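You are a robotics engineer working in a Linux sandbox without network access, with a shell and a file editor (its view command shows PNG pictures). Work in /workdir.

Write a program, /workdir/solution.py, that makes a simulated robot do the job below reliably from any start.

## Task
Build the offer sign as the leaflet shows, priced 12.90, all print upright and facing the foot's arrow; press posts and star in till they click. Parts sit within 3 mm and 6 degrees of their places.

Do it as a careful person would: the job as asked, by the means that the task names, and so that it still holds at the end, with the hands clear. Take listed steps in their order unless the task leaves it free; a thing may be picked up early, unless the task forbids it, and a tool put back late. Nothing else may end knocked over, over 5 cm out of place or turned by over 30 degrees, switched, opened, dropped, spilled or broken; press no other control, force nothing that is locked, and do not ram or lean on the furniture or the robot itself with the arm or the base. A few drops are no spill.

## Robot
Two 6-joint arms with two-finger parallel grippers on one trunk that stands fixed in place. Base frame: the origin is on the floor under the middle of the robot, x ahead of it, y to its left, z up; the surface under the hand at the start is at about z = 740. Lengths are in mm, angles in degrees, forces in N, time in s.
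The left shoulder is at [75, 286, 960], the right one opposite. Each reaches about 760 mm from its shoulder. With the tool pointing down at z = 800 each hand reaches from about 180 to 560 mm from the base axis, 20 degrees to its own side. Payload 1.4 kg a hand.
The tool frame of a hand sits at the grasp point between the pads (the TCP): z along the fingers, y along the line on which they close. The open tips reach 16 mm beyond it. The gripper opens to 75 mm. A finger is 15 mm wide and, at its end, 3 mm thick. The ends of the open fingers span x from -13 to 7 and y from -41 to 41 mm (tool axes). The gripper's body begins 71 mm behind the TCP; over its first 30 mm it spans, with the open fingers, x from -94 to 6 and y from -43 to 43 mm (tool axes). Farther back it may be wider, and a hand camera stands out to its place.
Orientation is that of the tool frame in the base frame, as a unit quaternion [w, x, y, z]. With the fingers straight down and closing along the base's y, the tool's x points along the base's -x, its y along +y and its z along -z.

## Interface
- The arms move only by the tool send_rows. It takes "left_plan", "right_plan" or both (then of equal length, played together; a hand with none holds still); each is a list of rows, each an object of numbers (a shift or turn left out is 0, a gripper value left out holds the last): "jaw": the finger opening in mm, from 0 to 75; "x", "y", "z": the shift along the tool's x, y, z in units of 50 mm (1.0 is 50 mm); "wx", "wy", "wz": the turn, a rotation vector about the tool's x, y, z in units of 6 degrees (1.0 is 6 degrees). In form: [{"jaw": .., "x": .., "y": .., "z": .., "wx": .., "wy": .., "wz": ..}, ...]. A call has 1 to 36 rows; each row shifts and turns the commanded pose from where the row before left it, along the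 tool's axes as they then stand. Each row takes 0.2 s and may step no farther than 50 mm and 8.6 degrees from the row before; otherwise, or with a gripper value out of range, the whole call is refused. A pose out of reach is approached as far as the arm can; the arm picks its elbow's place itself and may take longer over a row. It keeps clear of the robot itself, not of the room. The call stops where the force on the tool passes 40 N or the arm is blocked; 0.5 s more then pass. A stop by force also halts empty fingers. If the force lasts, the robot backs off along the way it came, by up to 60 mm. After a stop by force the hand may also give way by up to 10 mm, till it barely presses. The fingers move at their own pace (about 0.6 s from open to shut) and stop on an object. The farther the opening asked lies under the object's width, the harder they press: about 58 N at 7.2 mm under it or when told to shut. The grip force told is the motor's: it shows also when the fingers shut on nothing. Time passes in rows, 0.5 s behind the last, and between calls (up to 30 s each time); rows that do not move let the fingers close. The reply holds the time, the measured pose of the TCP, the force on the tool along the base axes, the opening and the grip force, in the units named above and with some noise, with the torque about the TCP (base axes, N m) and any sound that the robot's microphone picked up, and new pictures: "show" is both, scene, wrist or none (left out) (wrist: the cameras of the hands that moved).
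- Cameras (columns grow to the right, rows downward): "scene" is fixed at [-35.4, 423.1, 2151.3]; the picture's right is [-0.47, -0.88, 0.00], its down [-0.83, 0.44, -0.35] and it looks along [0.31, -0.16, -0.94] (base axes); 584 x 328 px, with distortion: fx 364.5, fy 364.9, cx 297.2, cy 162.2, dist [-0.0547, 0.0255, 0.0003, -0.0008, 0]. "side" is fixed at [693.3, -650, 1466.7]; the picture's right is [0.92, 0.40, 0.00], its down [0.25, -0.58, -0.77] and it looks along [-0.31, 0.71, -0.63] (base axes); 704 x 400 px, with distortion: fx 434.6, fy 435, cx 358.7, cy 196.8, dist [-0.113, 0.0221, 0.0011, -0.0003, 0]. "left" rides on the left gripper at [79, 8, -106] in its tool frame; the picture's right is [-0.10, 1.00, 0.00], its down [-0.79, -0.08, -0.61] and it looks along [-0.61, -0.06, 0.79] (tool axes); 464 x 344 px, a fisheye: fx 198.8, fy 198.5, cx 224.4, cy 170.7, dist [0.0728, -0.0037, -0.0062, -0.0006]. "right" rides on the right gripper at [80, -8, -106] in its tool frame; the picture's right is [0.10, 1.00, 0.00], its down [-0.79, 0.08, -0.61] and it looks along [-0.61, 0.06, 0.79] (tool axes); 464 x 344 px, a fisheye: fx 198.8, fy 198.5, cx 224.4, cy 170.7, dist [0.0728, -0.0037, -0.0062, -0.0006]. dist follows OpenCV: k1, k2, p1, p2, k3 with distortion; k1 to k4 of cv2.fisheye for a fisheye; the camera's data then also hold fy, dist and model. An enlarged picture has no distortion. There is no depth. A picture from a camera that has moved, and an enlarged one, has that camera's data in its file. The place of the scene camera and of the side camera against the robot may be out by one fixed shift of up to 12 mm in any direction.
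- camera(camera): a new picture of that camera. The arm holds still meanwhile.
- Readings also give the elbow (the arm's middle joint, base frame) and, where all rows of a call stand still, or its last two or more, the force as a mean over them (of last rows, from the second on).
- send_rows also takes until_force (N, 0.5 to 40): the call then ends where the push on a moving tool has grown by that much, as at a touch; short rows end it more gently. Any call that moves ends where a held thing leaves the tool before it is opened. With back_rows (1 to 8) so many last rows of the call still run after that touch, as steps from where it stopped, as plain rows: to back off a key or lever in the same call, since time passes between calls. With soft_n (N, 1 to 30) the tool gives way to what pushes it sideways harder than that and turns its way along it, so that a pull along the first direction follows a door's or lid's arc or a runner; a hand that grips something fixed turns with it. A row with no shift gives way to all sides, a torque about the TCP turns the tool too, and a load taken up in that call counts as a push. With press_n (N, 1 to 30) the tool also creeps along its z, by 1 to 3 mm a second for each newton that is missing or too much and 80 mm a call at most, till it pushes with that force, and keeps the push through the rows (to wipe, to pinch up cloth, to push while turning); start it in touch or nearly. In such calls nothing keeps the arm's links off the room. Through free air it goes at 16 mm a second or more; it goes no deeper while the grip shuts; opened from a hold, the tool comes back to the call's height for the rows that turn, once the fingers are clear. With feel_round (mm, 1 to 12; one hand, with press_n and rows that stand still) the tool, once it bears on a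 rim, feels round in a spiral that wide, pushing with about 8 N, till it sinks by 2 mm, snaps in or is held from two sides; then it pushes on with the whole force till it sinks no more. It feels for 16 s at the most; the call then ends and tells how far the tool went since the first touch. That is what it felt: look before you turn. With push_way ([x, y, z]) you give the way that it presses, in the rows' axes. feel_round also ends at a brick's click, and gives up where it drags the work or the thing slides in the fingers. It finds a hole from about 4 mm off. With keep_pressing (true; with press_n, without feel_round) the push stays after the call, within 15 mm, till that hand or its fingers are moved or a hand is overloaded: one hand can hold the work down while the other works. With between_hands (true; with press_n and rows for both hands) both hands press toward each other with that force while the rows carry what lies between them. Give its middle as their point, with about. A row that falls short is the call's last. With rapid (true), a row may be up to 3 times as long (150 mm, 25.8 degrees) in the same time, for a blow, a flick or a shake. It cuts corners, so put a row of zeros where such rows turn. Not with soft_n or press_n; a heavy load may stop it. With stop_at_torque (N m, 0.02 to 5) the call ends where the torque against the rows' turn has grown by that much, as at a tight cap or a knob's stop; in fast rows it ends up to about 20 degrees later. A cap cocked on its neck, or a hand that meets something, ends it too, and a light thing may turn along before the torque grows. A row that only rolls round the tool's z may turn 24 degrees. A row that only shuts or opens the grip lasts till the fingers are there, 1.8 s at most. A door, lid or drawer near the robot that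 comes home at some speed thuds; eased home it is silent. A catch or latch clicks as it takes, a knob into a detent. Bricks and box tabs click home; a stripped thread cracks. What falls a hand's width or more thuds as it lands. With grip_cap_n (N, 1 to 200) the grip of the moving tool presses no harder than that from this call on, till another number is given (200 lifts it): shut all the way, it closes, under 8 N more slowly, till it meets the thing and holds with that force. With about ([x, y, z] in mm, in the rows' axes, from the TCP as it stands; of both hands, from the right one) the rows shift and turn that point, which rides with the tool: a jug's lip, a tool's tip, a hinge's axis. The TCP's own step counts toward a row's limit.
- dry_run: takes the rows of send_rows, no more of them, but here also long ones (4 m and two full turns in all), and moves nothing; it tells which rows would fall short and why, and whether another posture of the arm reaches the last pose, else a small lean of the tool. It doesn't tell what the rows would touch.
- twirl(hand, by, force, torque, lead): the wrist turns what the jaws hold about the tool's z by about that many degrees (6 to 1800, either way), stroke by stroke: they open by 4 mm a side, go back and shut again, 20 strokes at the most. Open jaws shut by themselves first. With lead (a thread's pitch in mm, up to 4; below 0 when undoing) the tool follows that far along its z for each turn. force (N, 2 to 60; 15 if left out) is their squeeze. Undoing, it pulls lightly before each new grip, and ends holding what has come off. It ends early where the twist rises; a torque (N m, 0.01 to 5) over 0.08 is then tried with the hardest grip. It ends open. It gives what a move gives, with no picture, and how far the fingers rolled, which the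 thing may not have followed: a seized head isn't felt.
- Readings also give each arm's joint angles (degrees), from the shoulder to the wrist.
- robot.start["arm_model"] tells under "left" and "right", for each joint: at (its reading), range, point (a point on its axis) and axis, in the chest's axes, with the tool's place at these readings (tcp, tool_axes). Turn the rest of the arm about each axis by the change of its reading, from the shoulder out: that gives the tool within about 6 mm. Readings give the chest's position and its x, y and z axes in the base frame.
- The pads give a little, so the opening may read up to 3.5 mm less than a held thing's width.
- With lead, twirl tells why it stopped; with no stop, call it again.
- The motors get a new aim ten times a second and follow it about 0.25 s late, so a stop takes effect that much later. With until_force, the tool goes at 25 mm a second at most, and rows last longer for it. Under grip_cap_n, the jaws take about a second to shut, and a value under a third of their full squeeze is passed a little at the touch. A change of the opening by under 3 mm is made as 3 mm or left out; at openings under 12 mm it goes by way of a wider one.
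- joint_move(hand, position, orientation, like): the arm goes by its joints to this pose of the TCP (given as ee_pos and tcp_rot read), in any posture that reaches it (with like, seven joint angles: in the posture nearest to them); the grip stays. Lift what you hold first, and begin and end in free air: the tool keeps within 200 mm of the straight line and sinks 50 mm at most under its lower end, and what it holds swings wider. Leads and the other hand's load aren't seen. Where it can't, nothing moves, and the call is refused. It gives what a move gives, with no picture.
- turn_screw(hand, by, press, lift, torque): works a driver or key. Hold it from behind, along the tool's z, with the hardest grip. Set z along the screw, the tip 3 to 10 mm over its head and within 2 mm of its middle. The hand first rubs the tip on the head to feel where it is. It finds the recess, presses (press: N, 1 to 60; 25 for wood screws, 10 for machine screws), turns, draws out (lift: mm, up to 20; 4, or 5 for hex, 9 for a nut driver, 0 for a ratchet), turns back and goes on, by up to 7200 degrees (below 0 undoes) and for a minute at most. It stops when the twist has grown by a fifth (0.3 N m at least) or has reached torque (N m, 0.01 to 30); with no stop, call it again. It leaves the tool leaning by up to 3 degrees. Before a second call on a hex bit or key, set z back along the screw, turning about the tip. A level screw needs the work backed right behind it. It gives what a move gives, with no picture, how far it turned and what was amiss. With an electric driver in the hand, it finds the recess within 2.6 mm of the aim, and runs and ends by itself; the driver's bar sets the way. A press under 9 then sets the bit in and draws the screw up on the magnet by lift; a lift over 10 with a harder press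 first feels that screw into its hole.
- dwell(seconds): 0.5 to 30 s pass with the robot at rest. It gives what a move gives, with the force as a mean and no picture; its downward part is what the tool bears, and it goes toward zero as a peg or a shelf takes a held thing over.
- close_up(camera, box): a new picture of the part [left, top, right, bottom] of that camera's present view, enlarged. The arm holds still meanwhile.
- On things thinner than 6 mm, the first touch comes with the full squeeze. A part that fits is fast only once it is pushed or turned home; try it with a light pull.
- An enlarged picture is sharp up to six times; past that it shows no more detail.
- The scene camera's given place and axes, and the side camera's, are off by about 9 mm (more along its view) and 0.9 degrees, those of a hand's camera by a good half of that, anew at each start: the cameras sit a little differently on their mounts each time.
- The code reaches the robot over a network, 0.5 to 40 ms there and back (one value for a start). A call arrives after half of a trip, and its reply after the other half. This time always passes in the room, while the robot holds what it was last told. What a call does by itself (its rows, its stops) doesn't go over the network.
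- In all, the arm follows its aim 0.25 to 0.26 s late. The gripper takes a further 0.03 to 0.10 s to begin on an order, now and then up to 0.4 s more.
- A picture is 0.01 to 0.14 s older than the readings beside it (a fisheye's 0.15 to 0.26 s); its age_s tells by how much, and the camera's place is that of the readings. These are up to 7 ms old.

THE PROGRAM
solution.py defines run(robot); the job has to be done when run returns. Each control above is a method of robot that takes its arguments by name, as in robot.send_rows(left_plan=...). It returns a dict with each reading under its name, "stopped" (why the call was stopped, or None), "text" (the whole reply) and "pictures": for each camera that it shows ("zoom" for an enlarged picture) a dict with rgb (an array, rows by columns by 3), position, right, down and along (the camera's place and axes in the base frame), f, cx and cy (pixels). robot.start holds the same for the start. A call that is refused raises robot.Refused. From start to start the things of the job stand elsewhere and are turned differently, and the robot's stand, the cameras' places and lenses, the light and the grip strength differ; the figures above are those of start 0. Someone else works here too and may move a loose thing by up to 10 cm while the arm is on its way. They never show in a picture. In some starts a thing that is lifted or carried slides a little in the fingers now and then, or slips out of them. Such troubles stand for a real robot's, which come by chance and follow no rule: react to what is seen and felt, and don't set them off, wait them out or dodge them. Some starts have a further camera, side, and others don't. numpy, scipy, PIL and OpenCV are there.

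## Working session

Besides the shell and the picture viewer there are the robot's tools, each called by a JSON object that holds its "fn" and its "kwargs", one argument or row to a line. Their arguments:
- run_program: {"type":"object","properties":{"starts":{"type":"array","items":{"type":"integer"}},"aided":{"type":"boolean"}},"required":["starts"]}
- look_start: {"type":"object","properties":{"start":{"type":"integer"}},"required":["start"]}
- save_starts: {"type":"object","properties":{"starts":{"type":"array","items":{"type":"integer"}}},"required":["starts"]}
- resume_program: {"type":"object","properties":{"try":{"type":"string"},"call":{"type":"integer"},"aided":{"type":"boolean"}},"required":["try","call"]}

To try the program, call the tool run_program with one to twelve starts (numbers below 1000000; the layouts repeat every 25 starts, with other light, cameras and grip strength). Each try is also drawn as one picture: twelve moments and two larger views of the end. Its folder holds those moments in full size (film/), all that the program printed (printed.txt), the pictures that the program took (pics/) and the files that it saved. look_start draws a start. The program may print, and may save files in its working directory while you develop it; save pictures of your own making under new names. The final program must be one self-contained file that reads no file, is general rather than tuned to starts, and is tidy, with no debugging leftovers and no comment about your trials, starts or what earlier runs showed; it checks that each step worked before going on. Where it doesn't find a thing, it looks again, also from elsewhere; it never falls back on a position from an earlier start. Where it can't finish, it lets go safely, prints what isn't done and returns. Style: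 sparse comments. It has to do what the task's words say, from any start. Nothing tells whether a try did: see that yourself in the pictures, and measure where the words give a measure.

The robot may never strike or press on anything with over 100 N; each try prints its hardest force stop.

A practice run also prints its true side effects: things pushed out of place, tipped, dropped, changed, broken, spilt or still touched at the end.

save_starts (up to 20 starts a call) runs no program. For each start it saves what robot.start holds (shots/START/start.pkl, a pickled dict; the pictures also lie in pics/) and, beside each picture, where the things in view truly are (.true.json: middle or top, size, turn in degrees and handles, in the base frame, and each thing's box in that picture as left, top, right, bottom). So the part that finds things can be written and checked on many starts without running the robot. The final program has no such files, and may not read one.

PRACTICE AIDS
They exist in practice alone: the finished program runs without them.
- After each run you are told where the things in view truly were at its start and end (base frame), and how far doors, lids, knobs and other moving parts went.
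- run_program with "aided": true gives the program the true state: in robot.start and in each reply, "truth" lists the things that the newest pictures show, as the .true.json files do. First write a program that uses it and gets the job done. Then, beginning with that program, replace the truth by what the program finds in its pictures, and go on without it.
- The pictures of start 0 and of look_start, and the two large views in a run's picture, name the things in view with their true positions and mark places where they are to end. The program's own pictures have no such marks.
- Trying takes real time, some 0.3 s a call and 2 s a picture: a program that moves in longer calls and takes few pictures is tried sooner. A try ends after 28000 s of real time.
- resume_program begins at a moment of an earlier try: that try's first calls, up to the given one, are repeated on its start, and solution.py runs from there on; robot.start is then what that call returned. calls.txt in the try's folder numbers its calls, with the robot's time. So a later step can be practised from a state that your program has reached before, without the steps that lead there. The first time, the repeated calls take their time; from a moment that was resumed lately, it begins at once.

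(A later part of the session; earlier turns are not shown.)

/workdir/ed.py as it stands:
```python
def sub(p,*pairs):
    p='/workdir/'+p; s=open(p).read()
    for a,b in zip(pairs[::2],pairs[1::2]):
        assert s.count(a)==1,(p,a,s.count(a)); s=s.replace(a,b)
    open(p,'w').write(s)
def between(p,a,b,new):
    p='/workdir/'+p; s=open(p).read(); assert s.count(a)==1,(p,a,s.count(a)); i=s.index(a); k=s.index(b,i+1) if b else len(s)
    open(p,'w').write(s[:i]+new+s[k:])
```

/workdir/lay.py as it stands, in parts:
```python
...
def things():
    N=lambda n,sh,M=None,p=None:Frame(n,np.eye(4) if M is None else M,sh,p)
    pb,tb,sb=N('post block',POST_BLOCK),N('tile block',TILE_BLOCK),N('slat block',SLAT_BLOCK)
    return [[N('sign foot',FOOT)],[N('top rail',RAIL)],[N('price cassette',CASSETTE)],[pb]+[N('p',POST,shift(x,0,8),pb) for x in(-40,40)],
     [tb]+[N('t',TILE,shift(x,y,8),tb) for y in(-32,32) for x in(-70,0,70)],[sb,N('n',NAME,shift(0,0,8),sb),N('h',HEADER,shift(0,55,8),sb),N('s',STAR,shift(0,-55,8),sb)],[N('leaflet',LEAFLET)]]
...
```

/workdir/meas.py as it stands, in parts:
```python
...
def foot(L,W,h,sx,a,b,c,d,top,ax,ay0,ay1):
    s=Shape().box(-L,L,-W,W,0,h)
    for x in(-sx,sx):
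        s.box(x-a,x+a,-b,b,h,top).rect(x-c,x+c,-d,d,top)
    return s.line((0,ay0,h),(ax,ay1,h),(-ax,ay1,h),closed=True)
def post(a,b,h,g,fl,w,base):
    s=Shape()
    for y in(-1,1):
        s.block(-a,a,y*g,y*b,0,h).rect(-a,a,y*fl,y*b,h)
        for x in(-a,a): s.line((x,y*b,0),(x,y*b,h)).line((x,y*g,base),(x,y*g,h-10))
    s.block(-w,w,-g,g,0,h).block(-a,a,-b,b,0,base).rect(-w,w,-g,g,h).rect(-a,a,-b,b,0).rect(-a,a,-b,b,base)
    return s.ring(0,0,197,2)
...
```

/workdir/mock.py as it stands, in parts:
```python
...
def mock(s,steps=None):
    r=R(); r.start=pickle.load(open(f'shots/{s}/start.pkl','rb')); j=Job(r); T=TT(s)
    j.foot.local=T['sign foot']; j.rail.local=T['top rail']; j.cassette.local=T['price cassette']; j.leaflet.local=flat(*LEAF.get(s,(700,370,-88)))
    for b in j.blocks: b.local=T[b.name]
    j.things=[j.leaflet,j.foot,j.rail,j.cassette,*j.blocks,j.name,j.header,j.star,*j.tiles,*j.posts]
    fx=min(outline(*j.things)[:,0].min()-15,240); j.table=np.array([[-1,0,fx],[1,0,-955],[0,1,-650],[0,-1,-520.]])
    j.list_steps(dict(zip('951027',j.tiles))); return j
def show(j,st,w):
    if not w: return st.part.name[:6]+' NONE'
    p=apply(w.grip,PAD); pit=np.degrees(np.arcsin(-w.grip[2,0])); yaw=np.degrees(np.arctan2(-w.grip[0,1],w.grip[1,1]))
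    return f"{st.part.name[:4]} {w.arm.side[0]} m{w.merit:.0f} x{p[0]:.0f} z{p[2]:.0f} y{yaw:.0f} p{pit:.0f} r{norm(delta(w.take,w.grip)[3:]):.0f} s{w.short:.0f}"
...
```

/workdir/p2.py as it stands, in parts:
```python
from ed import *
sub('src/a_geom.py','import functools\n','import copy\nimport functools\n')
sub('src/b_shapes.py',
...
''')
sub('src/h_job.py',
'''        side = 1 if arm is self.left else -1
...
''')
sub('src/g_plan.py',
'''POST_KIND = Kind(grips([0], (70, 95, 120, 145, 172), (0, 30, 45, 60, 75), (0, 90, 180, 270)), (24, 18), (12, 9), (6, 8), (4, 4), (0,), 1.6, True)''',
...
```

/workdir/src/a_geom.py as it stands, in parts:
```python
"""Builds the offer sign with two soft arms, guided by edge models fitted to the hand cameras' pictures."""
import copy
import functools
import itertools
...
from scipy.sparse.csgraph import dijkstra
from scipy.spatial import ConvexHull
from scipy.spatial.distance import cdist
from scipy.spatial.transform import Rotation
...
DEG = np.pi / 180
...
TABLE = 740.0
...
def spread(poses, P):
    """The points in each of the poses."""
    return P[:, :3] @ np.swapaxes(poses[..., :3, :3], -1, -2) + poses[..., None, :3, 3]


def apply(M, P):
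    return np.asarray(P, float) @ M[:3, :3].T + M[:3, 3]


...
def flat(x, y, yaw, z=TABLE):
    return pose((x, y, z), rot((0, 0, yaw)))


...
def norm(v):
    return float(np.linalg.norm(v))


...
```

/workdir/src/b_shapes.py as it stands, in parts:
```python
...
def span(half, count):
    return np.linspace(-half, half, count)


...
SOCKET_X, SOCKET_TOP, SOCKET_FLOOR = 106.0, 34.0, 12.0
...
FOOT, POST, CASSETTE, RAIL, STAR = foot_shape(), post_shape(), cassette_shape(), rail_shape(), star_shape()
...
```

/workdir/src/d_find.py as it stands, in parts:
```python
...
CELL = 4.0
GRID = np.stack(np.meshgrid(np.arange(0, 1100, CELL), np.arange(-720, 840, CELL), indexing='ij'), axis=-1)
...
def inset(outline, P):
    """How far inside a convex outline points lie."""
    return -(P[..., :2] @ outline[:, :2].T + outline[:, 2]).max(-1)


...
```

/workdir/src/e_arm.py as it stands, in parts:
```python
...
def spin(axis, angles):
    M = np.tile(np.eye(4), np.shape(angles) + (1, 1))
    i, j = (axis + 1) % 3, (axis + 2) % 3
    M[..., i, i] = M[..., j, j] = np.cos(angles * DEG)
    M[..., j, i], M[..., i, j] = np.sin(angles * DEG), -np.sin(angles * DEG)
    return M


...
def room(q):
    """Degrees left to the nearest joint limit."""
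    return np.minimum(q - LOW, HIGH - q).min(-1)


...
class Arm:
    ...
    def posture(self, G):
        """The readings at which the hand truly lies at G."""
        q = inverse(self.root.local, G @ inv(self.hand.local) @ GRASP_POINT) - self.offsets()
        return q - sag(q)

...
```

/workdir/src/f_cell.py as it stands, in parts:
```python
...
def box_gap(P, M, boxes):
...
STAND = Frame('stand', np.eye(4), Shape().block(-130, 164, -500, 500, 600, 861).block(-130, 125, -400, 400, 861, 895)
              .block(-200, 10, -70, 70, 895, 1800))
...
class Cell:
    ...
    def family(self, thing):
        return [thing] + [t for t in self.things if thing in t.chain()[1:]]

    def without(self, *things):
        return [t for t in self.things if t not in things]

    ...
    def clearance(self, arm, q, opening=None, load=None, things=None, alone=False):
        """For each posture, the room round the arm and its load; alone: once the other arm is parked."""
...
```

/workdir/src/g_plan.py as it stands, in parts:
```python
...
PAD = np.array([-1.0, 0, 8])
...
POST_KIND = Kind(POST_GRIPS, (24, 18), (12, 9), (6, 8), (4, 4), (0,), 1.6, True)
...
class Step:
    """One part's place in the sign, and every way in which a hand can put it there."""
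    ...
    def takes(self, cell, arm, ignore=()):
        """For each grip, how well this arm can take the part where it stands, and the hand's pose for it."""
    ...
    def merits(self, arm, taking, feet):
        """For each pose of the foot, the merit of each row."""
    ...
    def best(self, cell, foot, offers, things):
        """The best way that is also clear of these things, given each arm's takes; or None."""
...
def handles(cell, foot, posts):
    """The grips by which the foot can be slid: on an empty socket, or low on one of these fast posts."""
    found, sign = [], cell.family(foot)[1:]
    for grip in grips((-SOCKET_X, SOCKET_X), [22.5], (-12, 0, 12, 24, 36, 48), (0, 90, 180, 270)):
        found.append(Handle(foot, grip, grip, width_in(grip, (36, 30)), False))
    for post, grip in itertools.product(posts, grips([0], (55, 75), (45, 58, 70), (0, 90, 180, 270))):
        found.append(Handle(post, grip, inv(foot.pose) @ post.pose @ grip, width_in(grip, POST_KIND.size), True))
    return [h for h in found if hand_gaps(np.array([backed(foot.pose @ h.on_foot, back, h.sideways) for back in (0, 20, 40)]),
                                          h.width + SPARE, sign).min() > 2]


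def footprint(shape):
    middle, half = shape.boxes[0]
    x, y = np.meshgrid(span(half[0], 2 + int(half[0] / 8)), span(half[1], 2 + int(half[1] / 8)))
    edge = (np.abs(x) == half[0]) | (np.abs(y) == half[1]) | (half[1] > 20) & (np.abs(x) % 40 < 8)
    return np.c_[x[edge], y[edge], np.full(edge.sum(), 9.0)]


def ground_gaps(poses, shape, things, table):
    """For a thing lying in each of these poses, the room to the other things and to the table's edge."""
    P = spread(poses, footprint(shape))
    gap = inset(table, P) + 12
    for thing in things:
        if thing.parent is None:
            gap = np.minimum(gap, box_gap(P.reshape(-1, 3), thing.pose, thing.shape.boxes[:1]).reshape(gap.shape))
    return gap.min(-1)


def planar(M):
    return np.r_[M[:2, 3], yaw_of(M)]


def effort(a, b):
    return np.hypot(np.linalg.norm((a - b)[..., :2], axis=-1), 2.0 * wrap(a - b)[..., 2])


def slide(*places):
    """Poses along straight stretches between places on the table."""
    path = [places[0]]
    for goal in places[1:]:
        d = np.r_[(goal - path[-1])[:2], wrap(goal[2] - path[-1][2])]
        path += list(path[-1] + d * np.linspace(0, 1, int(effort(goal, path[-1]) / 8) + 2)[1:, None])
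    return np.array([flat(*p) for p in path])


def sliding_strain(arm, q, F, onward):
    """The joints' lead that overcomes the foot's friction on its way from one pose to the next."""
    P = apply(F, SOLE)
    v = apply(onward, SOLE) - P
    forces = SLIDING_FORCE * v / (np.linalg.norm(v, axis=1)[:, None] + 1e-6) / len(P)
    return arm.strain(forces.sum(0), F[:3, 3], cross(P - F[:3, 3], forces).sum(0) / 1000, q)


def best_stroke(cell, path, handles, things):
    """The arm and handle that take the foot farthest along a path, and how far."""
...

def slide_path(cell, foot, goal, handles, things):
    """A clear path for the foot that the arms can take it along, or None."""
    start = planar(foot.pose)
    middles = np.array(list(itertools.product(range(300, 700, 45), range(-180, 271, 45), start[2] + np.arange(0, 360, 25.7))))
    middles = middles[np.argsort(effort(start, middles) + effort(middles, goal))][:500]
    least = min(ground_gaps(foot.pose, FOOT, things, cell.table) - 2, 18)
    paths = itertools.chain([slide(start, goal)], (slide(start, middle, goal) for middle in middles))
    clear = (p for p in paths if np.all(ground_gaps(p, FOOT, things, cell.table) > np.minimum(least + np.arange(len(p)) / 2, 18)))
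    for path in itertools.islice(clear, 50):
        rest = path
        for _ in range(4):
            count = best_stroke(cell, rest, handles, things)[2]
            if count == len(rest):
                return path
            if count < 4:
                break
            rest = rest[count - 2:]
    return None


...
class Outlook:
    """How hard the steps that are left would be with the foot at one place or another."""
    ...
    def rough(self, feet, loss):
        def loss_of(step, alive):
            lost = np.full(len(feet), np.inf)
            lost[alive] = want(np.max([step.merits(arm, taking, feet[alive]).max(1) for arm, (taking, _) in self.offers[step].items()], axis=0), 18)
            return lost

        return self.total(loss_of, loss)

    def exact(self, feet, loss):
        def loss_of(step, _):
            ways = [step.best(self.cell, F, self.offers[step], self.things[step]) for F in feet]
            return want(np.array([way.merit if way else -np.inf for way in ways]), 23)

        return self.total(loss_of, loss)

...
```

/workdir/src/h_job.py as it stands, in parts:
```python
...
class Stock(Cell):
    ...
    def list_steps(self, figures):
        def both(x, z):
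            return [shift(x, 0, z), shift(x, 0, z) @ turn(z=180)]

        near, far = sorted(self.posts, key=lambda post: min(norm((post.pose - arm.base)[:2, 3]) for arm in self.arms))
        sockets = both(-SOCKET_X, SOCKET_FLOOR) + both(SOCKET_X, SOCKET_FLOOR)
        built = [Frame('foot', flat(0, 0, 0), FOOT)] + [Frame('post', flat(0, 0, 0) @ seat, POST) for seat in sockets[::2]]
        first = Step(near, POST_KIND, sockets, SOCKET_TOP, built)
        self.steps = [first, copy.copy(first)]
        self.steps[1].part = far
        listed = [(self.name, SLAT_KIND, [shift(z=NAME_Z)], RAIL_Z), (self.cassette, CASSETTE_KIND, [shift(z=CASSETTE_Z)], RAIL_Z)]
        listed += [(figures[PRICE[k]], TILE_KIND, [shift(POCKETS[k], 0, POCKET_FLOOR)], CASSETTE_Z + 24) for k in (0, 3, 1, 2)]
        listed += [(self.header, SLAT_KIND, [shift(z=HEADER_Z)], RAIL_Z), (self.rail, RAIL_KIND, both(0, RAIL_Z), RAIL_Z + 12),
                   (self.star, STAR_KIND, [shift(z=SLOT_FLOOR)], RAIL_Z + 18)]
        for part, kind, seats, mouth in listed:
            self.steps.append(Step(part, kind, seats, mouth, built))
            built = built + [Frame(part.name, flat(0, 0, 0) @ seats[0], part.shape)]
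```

```bash
cd /workdir && cat > t9.py <<'E'
from mock import *
j=mock(10); things=j.without(j.foot,j.rail); O=Outlook(j,[j.rail])
places = np.array(list(itertools.product(range(270, 560, 15), range(-100, 150, 15), range(0, 360, 10)))); feet=np.array([flat(*p) for p in places])
gap=ground_gaps(feet,FOOT,things,j.table)
for lo in (22,14,8):
    L=O.rough(feet,np.where(gap<lo,np.inf,0)); k=np.argsort(L)[:30]; E=O.exact(feet[k],np.zeros(30)); o=np.argsort(E)[:5]; print(lo,[(places[i].tolist(),int(gap[i]),int(L[i]),e.round()) for i,e in zip(k[o],E[o])])
    F=feet[k[o[0]]]; O.exact(F[None],np.zeros(1)); W=[st.best(j,F,O.offers[st],O.things[st]) for st in j.steps]
    print('    ',' | '.join(show(j,st,w) for st,w in zip(j.steps,W) if not w or w.merit<16 or st.sideways))
E
python3 t9.py
```

```text
22 [([390, 95, 0], 22, 49, np.float64(49.0)), ([390, 5, 20], 24, 59, np.float64(60.0)), ([390, 5, 200], 24, 62, np.float64(62.0)), ([405, 50, 30], 26, 637, np.float64(638.0)), ([390, 35, 30], 27, 643, np.float64(644.0))]
     post r m24 x0 z145 y90 p30 r0 s0 | post r m22 x0 z95 y90 p58 r0 s0 | name l m7 x-40 z32 y-0 p-0 r0 s36
14 [([375, 95, 0], 17, 34, np.float64(35.0)), ([375, 80, 0], 17, 42, np.float64(43.0)), ([375, 80, 180], 17, 44, np.float64(45.0)), ([390, 95, 0], 22, 49, np.float64(49.0)), ([390, 5, 20], 24, 59, np.float64(60.0))]
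     post r m24 x0 z145 y90 p30 r0 s0 | post r m22 x0 z95 y90 p58 r0 s0 | name l m10 x-40 z32 y-0 p-0 r0 s36
8 [([375, 95, 350], 11, 33, np.float64(33.0)), ([375, 95, 0], 17, 34, np.float64(35.0)), ([375, 95, 10], 9, 36, np.float64(36.0)), ([375, 80, 350], 11, 40, np.float64(40.0)), ([375, 5, 20], 9, 41, np.float64(41.0))]
     post r m24 x0 z145 y90 p30 r0 s0 | post r m22 x0 z95 y90 p58 r0 s0 | name l m10 x-40 z32 y-0 p-0 r0 s36
```

```bash
cd /workdir && cat > p3.py <<'E'
from ed import *
sub('src/a_geom.py','import copy\n','','from scipy.spatial import ConvexHull\n','from scipy.spatial import ConvexHull, KDTree\n')
sub('src/h_job.py','''        near, far = sorted(self.posts, key=lambda post: min(norm((post.pose - arm.base)[:2, 3]) for arm in self.arms))
''','',
'''        first = Step(near, POST_KIND, sockets, SOCKET_TOP, built)
        self.steps = [first, copy.copy(first)]
        self.steps[1].part = far
''','''        self.steps = [Step(post, POST_KIND, sockets, SOCKET_TOP, there) for post, there in zip(self.posts, (built[:1], built))]
''')
sub('src/g_plan.py','(-12, 0, 12, 24, 36, 48), (0, 90, 180, 270)):','(-12, 0, 12, 24, 36, 46, 54), (0, 90, 180, 270)):')
between('src/g_plan.py','def footprint(','def planar(','''def footprint(shape):
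    middle, half = shape.boxes[0]
    x, y = np.meshgrid(span(half[0], 2 + int(half[0] / 8)), span(half[1], 2 + int(half[1] / 8)))
    edge = (np.abs(x) == half[0]) | (np.abs(y) == half[1]) | (half[1] > 20) & (np.abs(x) % 40 < 8)
    return np.c_[x[edge], y[edge], np.zeros(edge.sum())]


def ground(things, table, overhang):
    """A map of the table that tells how far off the nearest of these things is, or the edge and an overhang."""
    P = np.c_[GRID.reshape(-1, 2), np.full(GRID[..., 0].size, TABLE + 9)]
    distances = [box_gap(P, t.pose, t.shape.boxes[:1]) for t in things if t.parent is None]
    return np.min(distances + [inset(table, P) + overhang], axis=0).reshape(GRID.shape[:2])


def ground_gaps(poses, shape, distances):
    """The room round a thing that lies in each of these poses."""
    cells = np.rint((spread(poses, footprint(shape))[..., :2] - GRID[0, 0]) / CELL).astype(int)
    cells = np.clip(cells, 0, np.array(distances.shape) - 1)
    return distances[cells[..., 0], cells[..., 1]].min(-1)


def flats(places):
    poses = spin(2, places[:, 2])
    poses[:, :2, 3], poses[:, 2, 3] = places[:, :2], TABLE
    return poses


''')
sub('src/g_plan.py',"    return np.array([flat(*p) for p in path])\n","    return flats(np.array(path))\n")
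between('src/g_plan.py','def slide_path(',None,'''def can_slide(cell, path, handles, things):
    for _ in range(5):
        count = best_stroke(cell, path, handles, things)[2]
        if count == len(path) or count < 4:
            return count == len(path)
        path = path[count - 2:]
    return False


class Floor:
    """The places that the foot can be slid to, the first being where it is, and the way to each."""

    def __init__(self, cell, handles, things):
        start = planar(cell.foot.pose)
        self.distances = ground(things + [STAND], cell.table, 50)
        places = np.r_[[start], list(itertools.product(np.arange(260, 790, 17.5), np.arange(-300, 320, 17.5), range(0, 360, 10)))]
        gap = ground_gaps(flats(places), FOOT, self.distances)
        clear = gap > np.minimum(gap[0] - 4 + effort(places, start) / 16, 15)
        places, gap = places[clear], gap[clear]
        feet = flats(places)
        holds = sum(room(arm.posture(feet @ handle.on_foot)) > 6 for arm in cell.arms if not arm.held for handle in handles)
        toll = 1 + np.maximum(40 - gap, 0) / 20 + 3 / (holds + 0.03)
        tree = KDTree(np.c_[places[:, :2], feet[:, :2, 0] * 2 / DEG])
        graph = tree.sparse_distance_matrix(tree, 33, output_type='coo_matrix')
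        graph.data *= toll[graph.col]
        self.places, self.gap = places, gap
        self.length, self.previous = dijkstra(graph.tocsr(), indices=0, return_predecessors=True)

    def path(self, goal):
        nodes, corners = [goal], [0]
        while nodes[0]:
            nodes.insert(0, self.previous[nodes[0]])
        while len(nodes) > 1:
            for k in range(len(nodes) - 1, 0, -1):
                gap = ground_gaps(slide(*self.places[[nodes[0], nodes[k]]]), FOOT, self.distances)
                if gap.min() > min(self.gap[nodes[:k + 1]].min() - 3, 25):
                    break
            nodes = nodes[k:]
            corners.append(nodes[0])
        return slide(*self.places[corners])


def want(merit, enough):
    return np.clip(enough - merit, 0, 60) ** 2 / 6


class Outlook:
    """How hard the steps that are left would be with the foot at one place or another."""

    def __init__(self, cell, loose):
        self.cell, self.steps, self.known = cell, [step for step in cell.steps if not step.done], {}
        self.gone = cell.family(cell.foot) + loose
        self.posts, self.options = [step for step in self.steps if step.kind is POST_KIND], [None]
        if len(self.posts) == 2 and not self.posts[0].entered:
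            parts = [step.part for step in self.posts]
            self.options = list(itertools.product([parts] if any(arm.held for arm in cell.arms) else [parts, parts[::-1]], (1, -1)))

    def share_out(self, option):
        """Settles which post comes first, and on which side."""
        for step, part, sign in zip(self.posts, option[0], (1, -1)) if option else ():
            step.part, step.allowed = part, step.seats[:, 0, 3] * sign * option[1] > 0

    def offers(self, step):
        """Each arm's takes for a step, and the things that are still in the way by then."""
        if (step, step.part) not in self.known:
            gone = self.gone + [s.part for s in self.steps[:self.steps.index(step) + 1]]
            self.known[step, step.part] = {arm: step.takes(self.cell, arm, gone) for arm in self.cell.arms}, self.cell.without(*gone)
        return self.known[step, step.part]

    def rough(self, step, feet):
        return want(np.max([step.merits(arm, taking, feet).max(1) for arm, (taking, _) in self.offers(step)[0].items()], axis=0), 18)

    def exact(self, step, feet):
        ways = [step.best(self.cell, F, *self.offers(step)) for F in feet]
        return want(np.array([way.merit if way else -np.inf for way in ways]), 23)

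    def total(self, rate, feet, loss):
        """Adds the steps' losses to those given, the next step's counting most; shares out the posts to suit the first place."""
        def add(loss, step):
            alive = loss < loss.min() + 700
            alive[np.argsort(loss)[1500 if step.kind is POST_KIND else None:][:0]] = False
            more = np.full(len(feet), np.inf)
            more[alive] = rate(step, feet[alive])
            return loss + more + 3 * np.maximum(more - 100, 0) * (step is self.steps[0])

        loss = functools.reduce(add, self.steps[len(self.posts):][::-1], loss)
        either = []
        for option in self.options:
            self.share_out(option)
            either.append(functools.reduce(add, self.posts, loss))
        self.share_out(self.options[np.argmin(either, axis=0)[0]])
        return np.min(either, axis=0)

    def better_path(self, handles, things):
        """The way to a place that is better for the foot by more than the trouble of getting there, or None."""
        floor = Floor(self.cell, handles, things)
        feet = flats(floor.places)
        gap = ground_gaps(feet, FOOT, ground(things, self.cell.table, 20))
        cost = 6 + 0.025 * floor.length + 0.05 * np.maximum(60 - gap, 0) + np.where((gap < 15) | (feet[:, 0, 3] > 560), np.inf, 0)
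        loss, order = self.total(self.rough, feet, cost), []
        for k in np.argsort(loss)[:min(np.isfinite(loss).sum(), 2000)]:
            if len(order) < 30 and np.all(effort(floor.places[order], floor.places[k]) > 24):
                order.append(k)
        order, cost[0] = [0] + order, 0
        for k in np.argsort(self.total(self.exact, feet[order], cost[order])):
            if order[k] == 0:
                return None
            path = floor.path(order[k])
            if can_slide(self.cell, path, handles, things):
                return path
''')
sub('src/g_plan.py','''            alive = loss < loss.min() + 700
            alive[np.argsort(loss)[1500 if step.kind is POST_KIND else None:][:0]] = False
            more = np.full(len(feet), np.inf)
''','''            alive = np.argsort(loss)[:min(np.sum(loss < loss.min() + 3000), 700 if step.kind is POST_KIND else 4000)]
            more = np.full(len(feet), np.inf)
''')
E
python3 p3.py && cat > t2.py <<'E'
from mock import *
for s in map(int,sys.argv[1:]):
    t0=time.time(); j=mock(s); t1=time.time(); things=j.without(j.foot,j.rail); O=Outlook(j,[j.rail]); H=handles(j,j.foot,[]); path=O.better_path(H,things); t2=time.time()
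    out=[]; F=j.foot.pose if path is None else path[-1]
    while path is not None:
        a,g,n=best_stroke(j,path,H,things); out.append((a.side[0],int(n))); path=path[n-2:] if n<len(path) else None
    L=O.total(O.exact,F[None],np.zeros(1))
    W=[st.best(j,F,*O.offers(st)) for st in j.steps]
    print(s,planar(j.foot.pose).round(),'->',planar(F).round(),'L%.0f'%L[0],out,'t %.0f %.0f'%(t1-t0,t2-t1),' | '.join(show(j,st,w) for st,w in zip(j.steps,W) if not w or w.merit<16 or st.sideways),flush=True)
E
(python3 t2.py 0 1 2 3 4 5 6 > v/a.txt &  python3 t2.py 7 8 9 10 11 12 > v/b.txt; wait; cat v/a.txt v/b.txt)
```

```text
0 [ 600.  -85. -161.] -> [ 600.  -85. -161.] L3657 [] t 3 4 post r m22 x0 z95 y180 p58 r0 s0 | post r m24 x0 z145 y180 p30 r0 s0 | name s NONE | price  NONE | tile NONE | tile r m15 x-7 z58 y180 p20 r0 s0 | tile NONE | header NONE | top ra NONE | star r m7 x0 z52 y180 p60 r13 s0
1 [463.  50.  78.] -> [463.  50.  78.] L2413 [] t 3 4 post r m22 x0 z95 y180 p70 r0 s0 | post r m21 x0 z120 y90 p82 r0 s0 | name s NONE | price  NONE | tile NONE | tile NONE | head l m15 x-40 z32 y-0 p-30 r6 s0
2 [467. 113.  90.] -> [467. 113.  90.] L2415 [] t 4 3 post r m19 x0 z172 y90 p82 r0 s0 | post r m22 x0 z120 y90 p45 r0 s0 | name s NONE | pric l m14 x-30 z14 y-0 p-10 r0 s9 | tile NONE | tile NONE | tile NONE
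3 [529. 158. -24.] -> [529. 158. -24.] L3611 [] t 3 4 post r m22 x0 z95 y90 p70 r0 s0 | post r m22 x0 z95 y90 p58 r0 s0 | name s NONE | tile NONE | tile NONE | tile NONE | tile NONE | head l m16 x20 z32 y-0 p30 r9 s0 | top ra NONE
4 [549.  43. 147.] -> [549.  43. 147.] L3600 [] t 3 4 post r m24 x0 z145 y90 p30 r0 s0 | post r m22 x0 z95 y90 p58 r0 s0 | name s NONE | price  NONE | tile NONE | tile NONE | tile NONE | tile NONE
5 [340.  16.  43.] -> [340.  16.  43.] L2447 [] t 3 3 post r m21 x0 z120 y90 p45 r0 s0 | post NONE | name s NONE | pric l m9 x30 z14 y180 p-10 r0 s9 | tile l m15 x-7 z58 y-0 p25 r9 s0 | header NONE | star NONE
6 [ 546. -121.  163.] -> [ 546. -121.  163.] L3600 [] t 3 4 post r m22 x0 z95 y90 p58 r0 s0 | post r m22 x0 z120 y90 p45 r0 s0 | name s NONE | price  NONE | tile NONE | tile NONE | header NONE | star NONE
7 [535. 142.  51.] -> [535. 142.  51.] L3104 [] t 3 4 post l m21 x0 z120 y-0 p45 r0 s0 | post l m22 x0 z95 y-0 p70 r0 s0 | name s NONE | price  NONE | tile NONE | tile l m7 x0 z58 y-0 p32 r13 s0 | tile l m9 x-7 z59 y-0 p12 r3 s0 | header NONE | top  l m10 x-30 z12 y-0 p-30 r0 s0 | star NONE
8 [487.  -2. 169.] -> [487.  -2. 169.] L2400 [] t 3 4 post r m24 x0 z145 y90 p30 r0 s0 | post r m22 x0 z95 y90 p58 r0 s0 | name s NONE | price  NONE | tile NONE | tile NONE
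9 [540.  65.  58.] -> [540.  65.  58.] L6000 [] t 4 4 post r m22 x0 z95 y90 p58 r0 s0 | post NONE | name s NONE | price  NONE | tile NONE | tile NONE | tile NONE | tile NONE | header NONE | top ra NONE | star NONE
10 [545. 202.  86.] -> [545. 202.  86.] L5420 [] t 3 4 post r m22 x0 z95 y90 p58 r0 s0 | post NONE | name s NONE | price  NONE | tile NONE | tile NONE | tile NONE | tile l m12 x0 z59 y-0 p12 r0 s0 | header NONE | top ra NONE | star NONE
11 [421. 118.  89.] -> [421. 118.  89.] L1221 [] t 3 4 post r m24 x0 z145 y90 p30 r0 s0 | post r m22 x0 z95 y90 p70 r0 s0 | name l m14 x-40 z32 y-0 p-10 r0 s30 | tile NONE | tile NONE
12 [ 723. -119.  173.] -> [ 723. -119.  173.] L6000 [] t 3 3 post r m22 x0 z120 y-0 p45 r0 s0 | post NONE | name s NONE | price  NONE | tile NONE | tile NONE | tile NONE | tile NONE | header NONE | top ra NONE | star NONE/workdir/src/g_plan.py:339: RuntimeWarning: invalid value encountered in multiply
  return loss + more + 3 * np.maximum(more - 100, 0) * (step is self.steps[0])
/workdir/src/g_plan.py:339: RuntimeWarning: invalid value encountered in multiply
  return loss + more + 3 * np.maximum(more - 100, 0) * (step is self.steps[0])
```

```bash
cd /workdir && cat > p4.py <<'E'
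from ed import *
sub('src/g_plan.py','''[:min(np.sum(loss < loss.min() + 3000), 700 if step.kind is POST_KIND else 4000)]''','''[:min(np.sum(loss < loss.min() + 700), 600 if step.kind is POST_KIND else len(loss))]''',
'''            return loss + more + 3 * np.maximum(more - 100, 0) * (step is self.steps[0])
''','''            return loss + (np.maximum(more, 4 * more - 300) if step is self.steps[0] else more)
''','self.steps[len(self.posts):][::-1], loss)','self.steps[len(self.posts):], loss)')
E
python3 p4.py; (python3 t2.py 0 1 2 3 4 5 6 > v/a.txt &  python3 t2.py 7 8 9 10 11 12 > v/b.txt; wait; cat v/a.txt v/b.txt)
```

```text
0 [ 600.  -85. -161.] -> [ 348.   15. -160.] L16 [('r', 37), ('l', 4)] t 3 8 post r m24 x0 z145 y90 p30 r0 s0 | post r m24 x0 z145 y180 p30 r0 s0 | name l m15 x-40 z32 y-0 p-10 r0 s30
1 [463.  50.  78.] -> [312. 120. 100.] L11 [('l', 28)] t 3 10 post r m22 x0 z95 y180 p70 r0 s0 | post r m20 x0 z120 y180 p82 r0 s0
2 [467. 113.  90.] -> [330. 102. 100.] L11 [('l', 19)] t 3 12 post r m20 x0 z172 y90 p45 r0 s0 | post r m22 x0 z120 y90 p45 r0 s0 | name l m16 x40 z32 y180 p-0 r0 s36
3 [529. 158. -24.] -> [348.  68. -60.] L41 [('l', 28)] t 3 17 post r m22 x0 z95 y90 p58 r0 s0 | post r m18 x0 z172 y90 p58 r0 s0 | name l m12 x-40 z32 y-0 p-0 r0 s36 | top  r m16 x0 z12 y-0 p-30 r0 s0
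4 [549.  43. 147.] -> [ 330.   85. -110.] L7 [('l', 39)] t 3 11 post r m24 x0 z145 y90 p30 r0 s0 | post r m22 x0 z95 y-0 p58 r0 s0
5 [340.  16.  43.] -> [330. 102. -80.] L14 [('l', 35)] t 3 17 post r m20 x0 z172 y90 p45 r0 s0 | post r m22 x0 z120 y90 p45 r0 s0 | name l m16 x-40 z32 y-0 p-0 r0 s36
6 [ 546. -121.  163.] -> [330. 102. 110.] L14 [('l', 40), ('l', 5)] t 3 15 post r m22 x0 z95 y90 p58 r0 s0 | post r m20 x0 z172 y90 p45 r0 s0 | name l m16 x40 z32 y180 p-0 r0 s36
7 [535. 142.  51.] -> [330. 138.  70.] L18 [('l', 28)] t 3 7 post l m21 x0 z120 y-0 p45 r0 s0 | post r m24 x0 z145 y90 p30 r0 s0 | name l m14 x40 z32 y180 p-0 r0 s36
8 [487.  -2. 169.] -> [ 348.   32. -110.] L11 [('l', 29)] t 3 6 post r m24 x0 z145 y90 p30 r0 s0 | post r m22 x0 z95 y90 p58 r0 s0
9 [540.  65.  58.] -> [348.  32.  70.] L13 [('r', 26)] t 3 16 post r m20 x0 z172 y90 p58 r0 s0 | post r m22 x0 z95 y90 p70 r0 s0
10 [545. 202.  86.] -> [365.  85.   0.] L32 [('l', 44)] t 3 8 post r m22 x0 z95 y90 p58 r0 s0 | post r m24 x0 z145 y90 p30 r0 s0 | name l m10 x-40 z32 y-0 p-0 r0 s36
11 [421. 118.  89.] -> [312.  85. 100.] L11 [('l', 16)] t 3 11 post r m22 x0 z145 y90 p30 r0 s0 | post r m24 x0 z145 y90 p30 r0 s0 | name l m16 x40 z32 y180 p-0 r0 s36
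12 [ 723. -119.  173.] -> [ 723. -119.  173.] L6000 [] t 3 10 post r m22 x0 z120 y-0 p45 r0 s0 | post NONE | name s NONE | price  NONE | tile NONE | tile NONE | tile NONE | tile NONE | header NONE | top ra NONE | star NONE
```

```bash
cd /workdir && cat > t9.py <<'E'
from mock import *
j=mock(12); things=j.without(j.foot,j.rail); H=handles(j,j.foot,[]); F=Floor(j,H,things)
print(len(F.places),np.isfinite(F.length).sum())
k=np.argmin(effort(F.places,np.array([312,85,270]))); print(F.places[k],F.length[k])
p=F.path(k); print([planar(M).round().tolist() for M in p[::5]])
for _ in range(5):
    a,h,n=best_stroke(j,p,H,things); print(a and a.side,n,len(p),h and apply(h.grip,PAD),h and np.degrees(np.arccos(-h.grip[2,2]))); p=p[max(n-2,0):]
for arm in j.arms:
  for h in H:
    q=arm.posture(p[:3]@h.on_foot)
    if room(q[0])>0: print(arm.side,q[0],room(q),j.clearance(arm,q,h.width+20,things=things,alone=True),sliding_strain(arm,q[0],p[0],p[1]))
E
python3 t9.py | head -30
```

```text
9369 9369
[312.5  85.  270. ] 837.6270150012233
[[723.0, -119.0, 173.0], [692.0, -95.0, 172.0], [661.0, -70.0, 172.0], [630.0, -46.0, 171.0], [600.0, -22.0, 170.0], [568.0, -2.0, 171.0], [532.0, 1.0, 178.0], [495.0, 4.0, -175.0], [459.0, 7.0, -168.0], [423.0, 10.0, -161.0], [387.0, 13.0, -154.0], [356.0, 15.0, -145.0], [339.0, 24.0, -130.0], [321.0, 41.0, -115.0], [312.0, 65.0, -101.0]]
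None 0 75 None None
None 0 75 None None
None 0 75 None None
None 0 75 None None
None 0 75 None None
right [22.4  62.28 61.55 22.8  16.84 24.51] [37.55 39.35 41.03] [-0.22 -2.43 -1.52] [  4.54   0.89   1.38   8.13 -12.3   -0.95]
right [23.95 56.88 77.94  2.47 21.79 22.61] [53.12 53.78 54.41] [-5.5  -5.74 -2.41] [  4.54   0.85   1.39   7.08 -12.13  -0.44]
right [ 10.27  81.2   24.66  56.16 -43.58 -65.89] [ 0.66 10.57 17.05] [13.15 13.15 13.15] [  4.54   1.2    1.41  10.72 -10.86   0.87]
```

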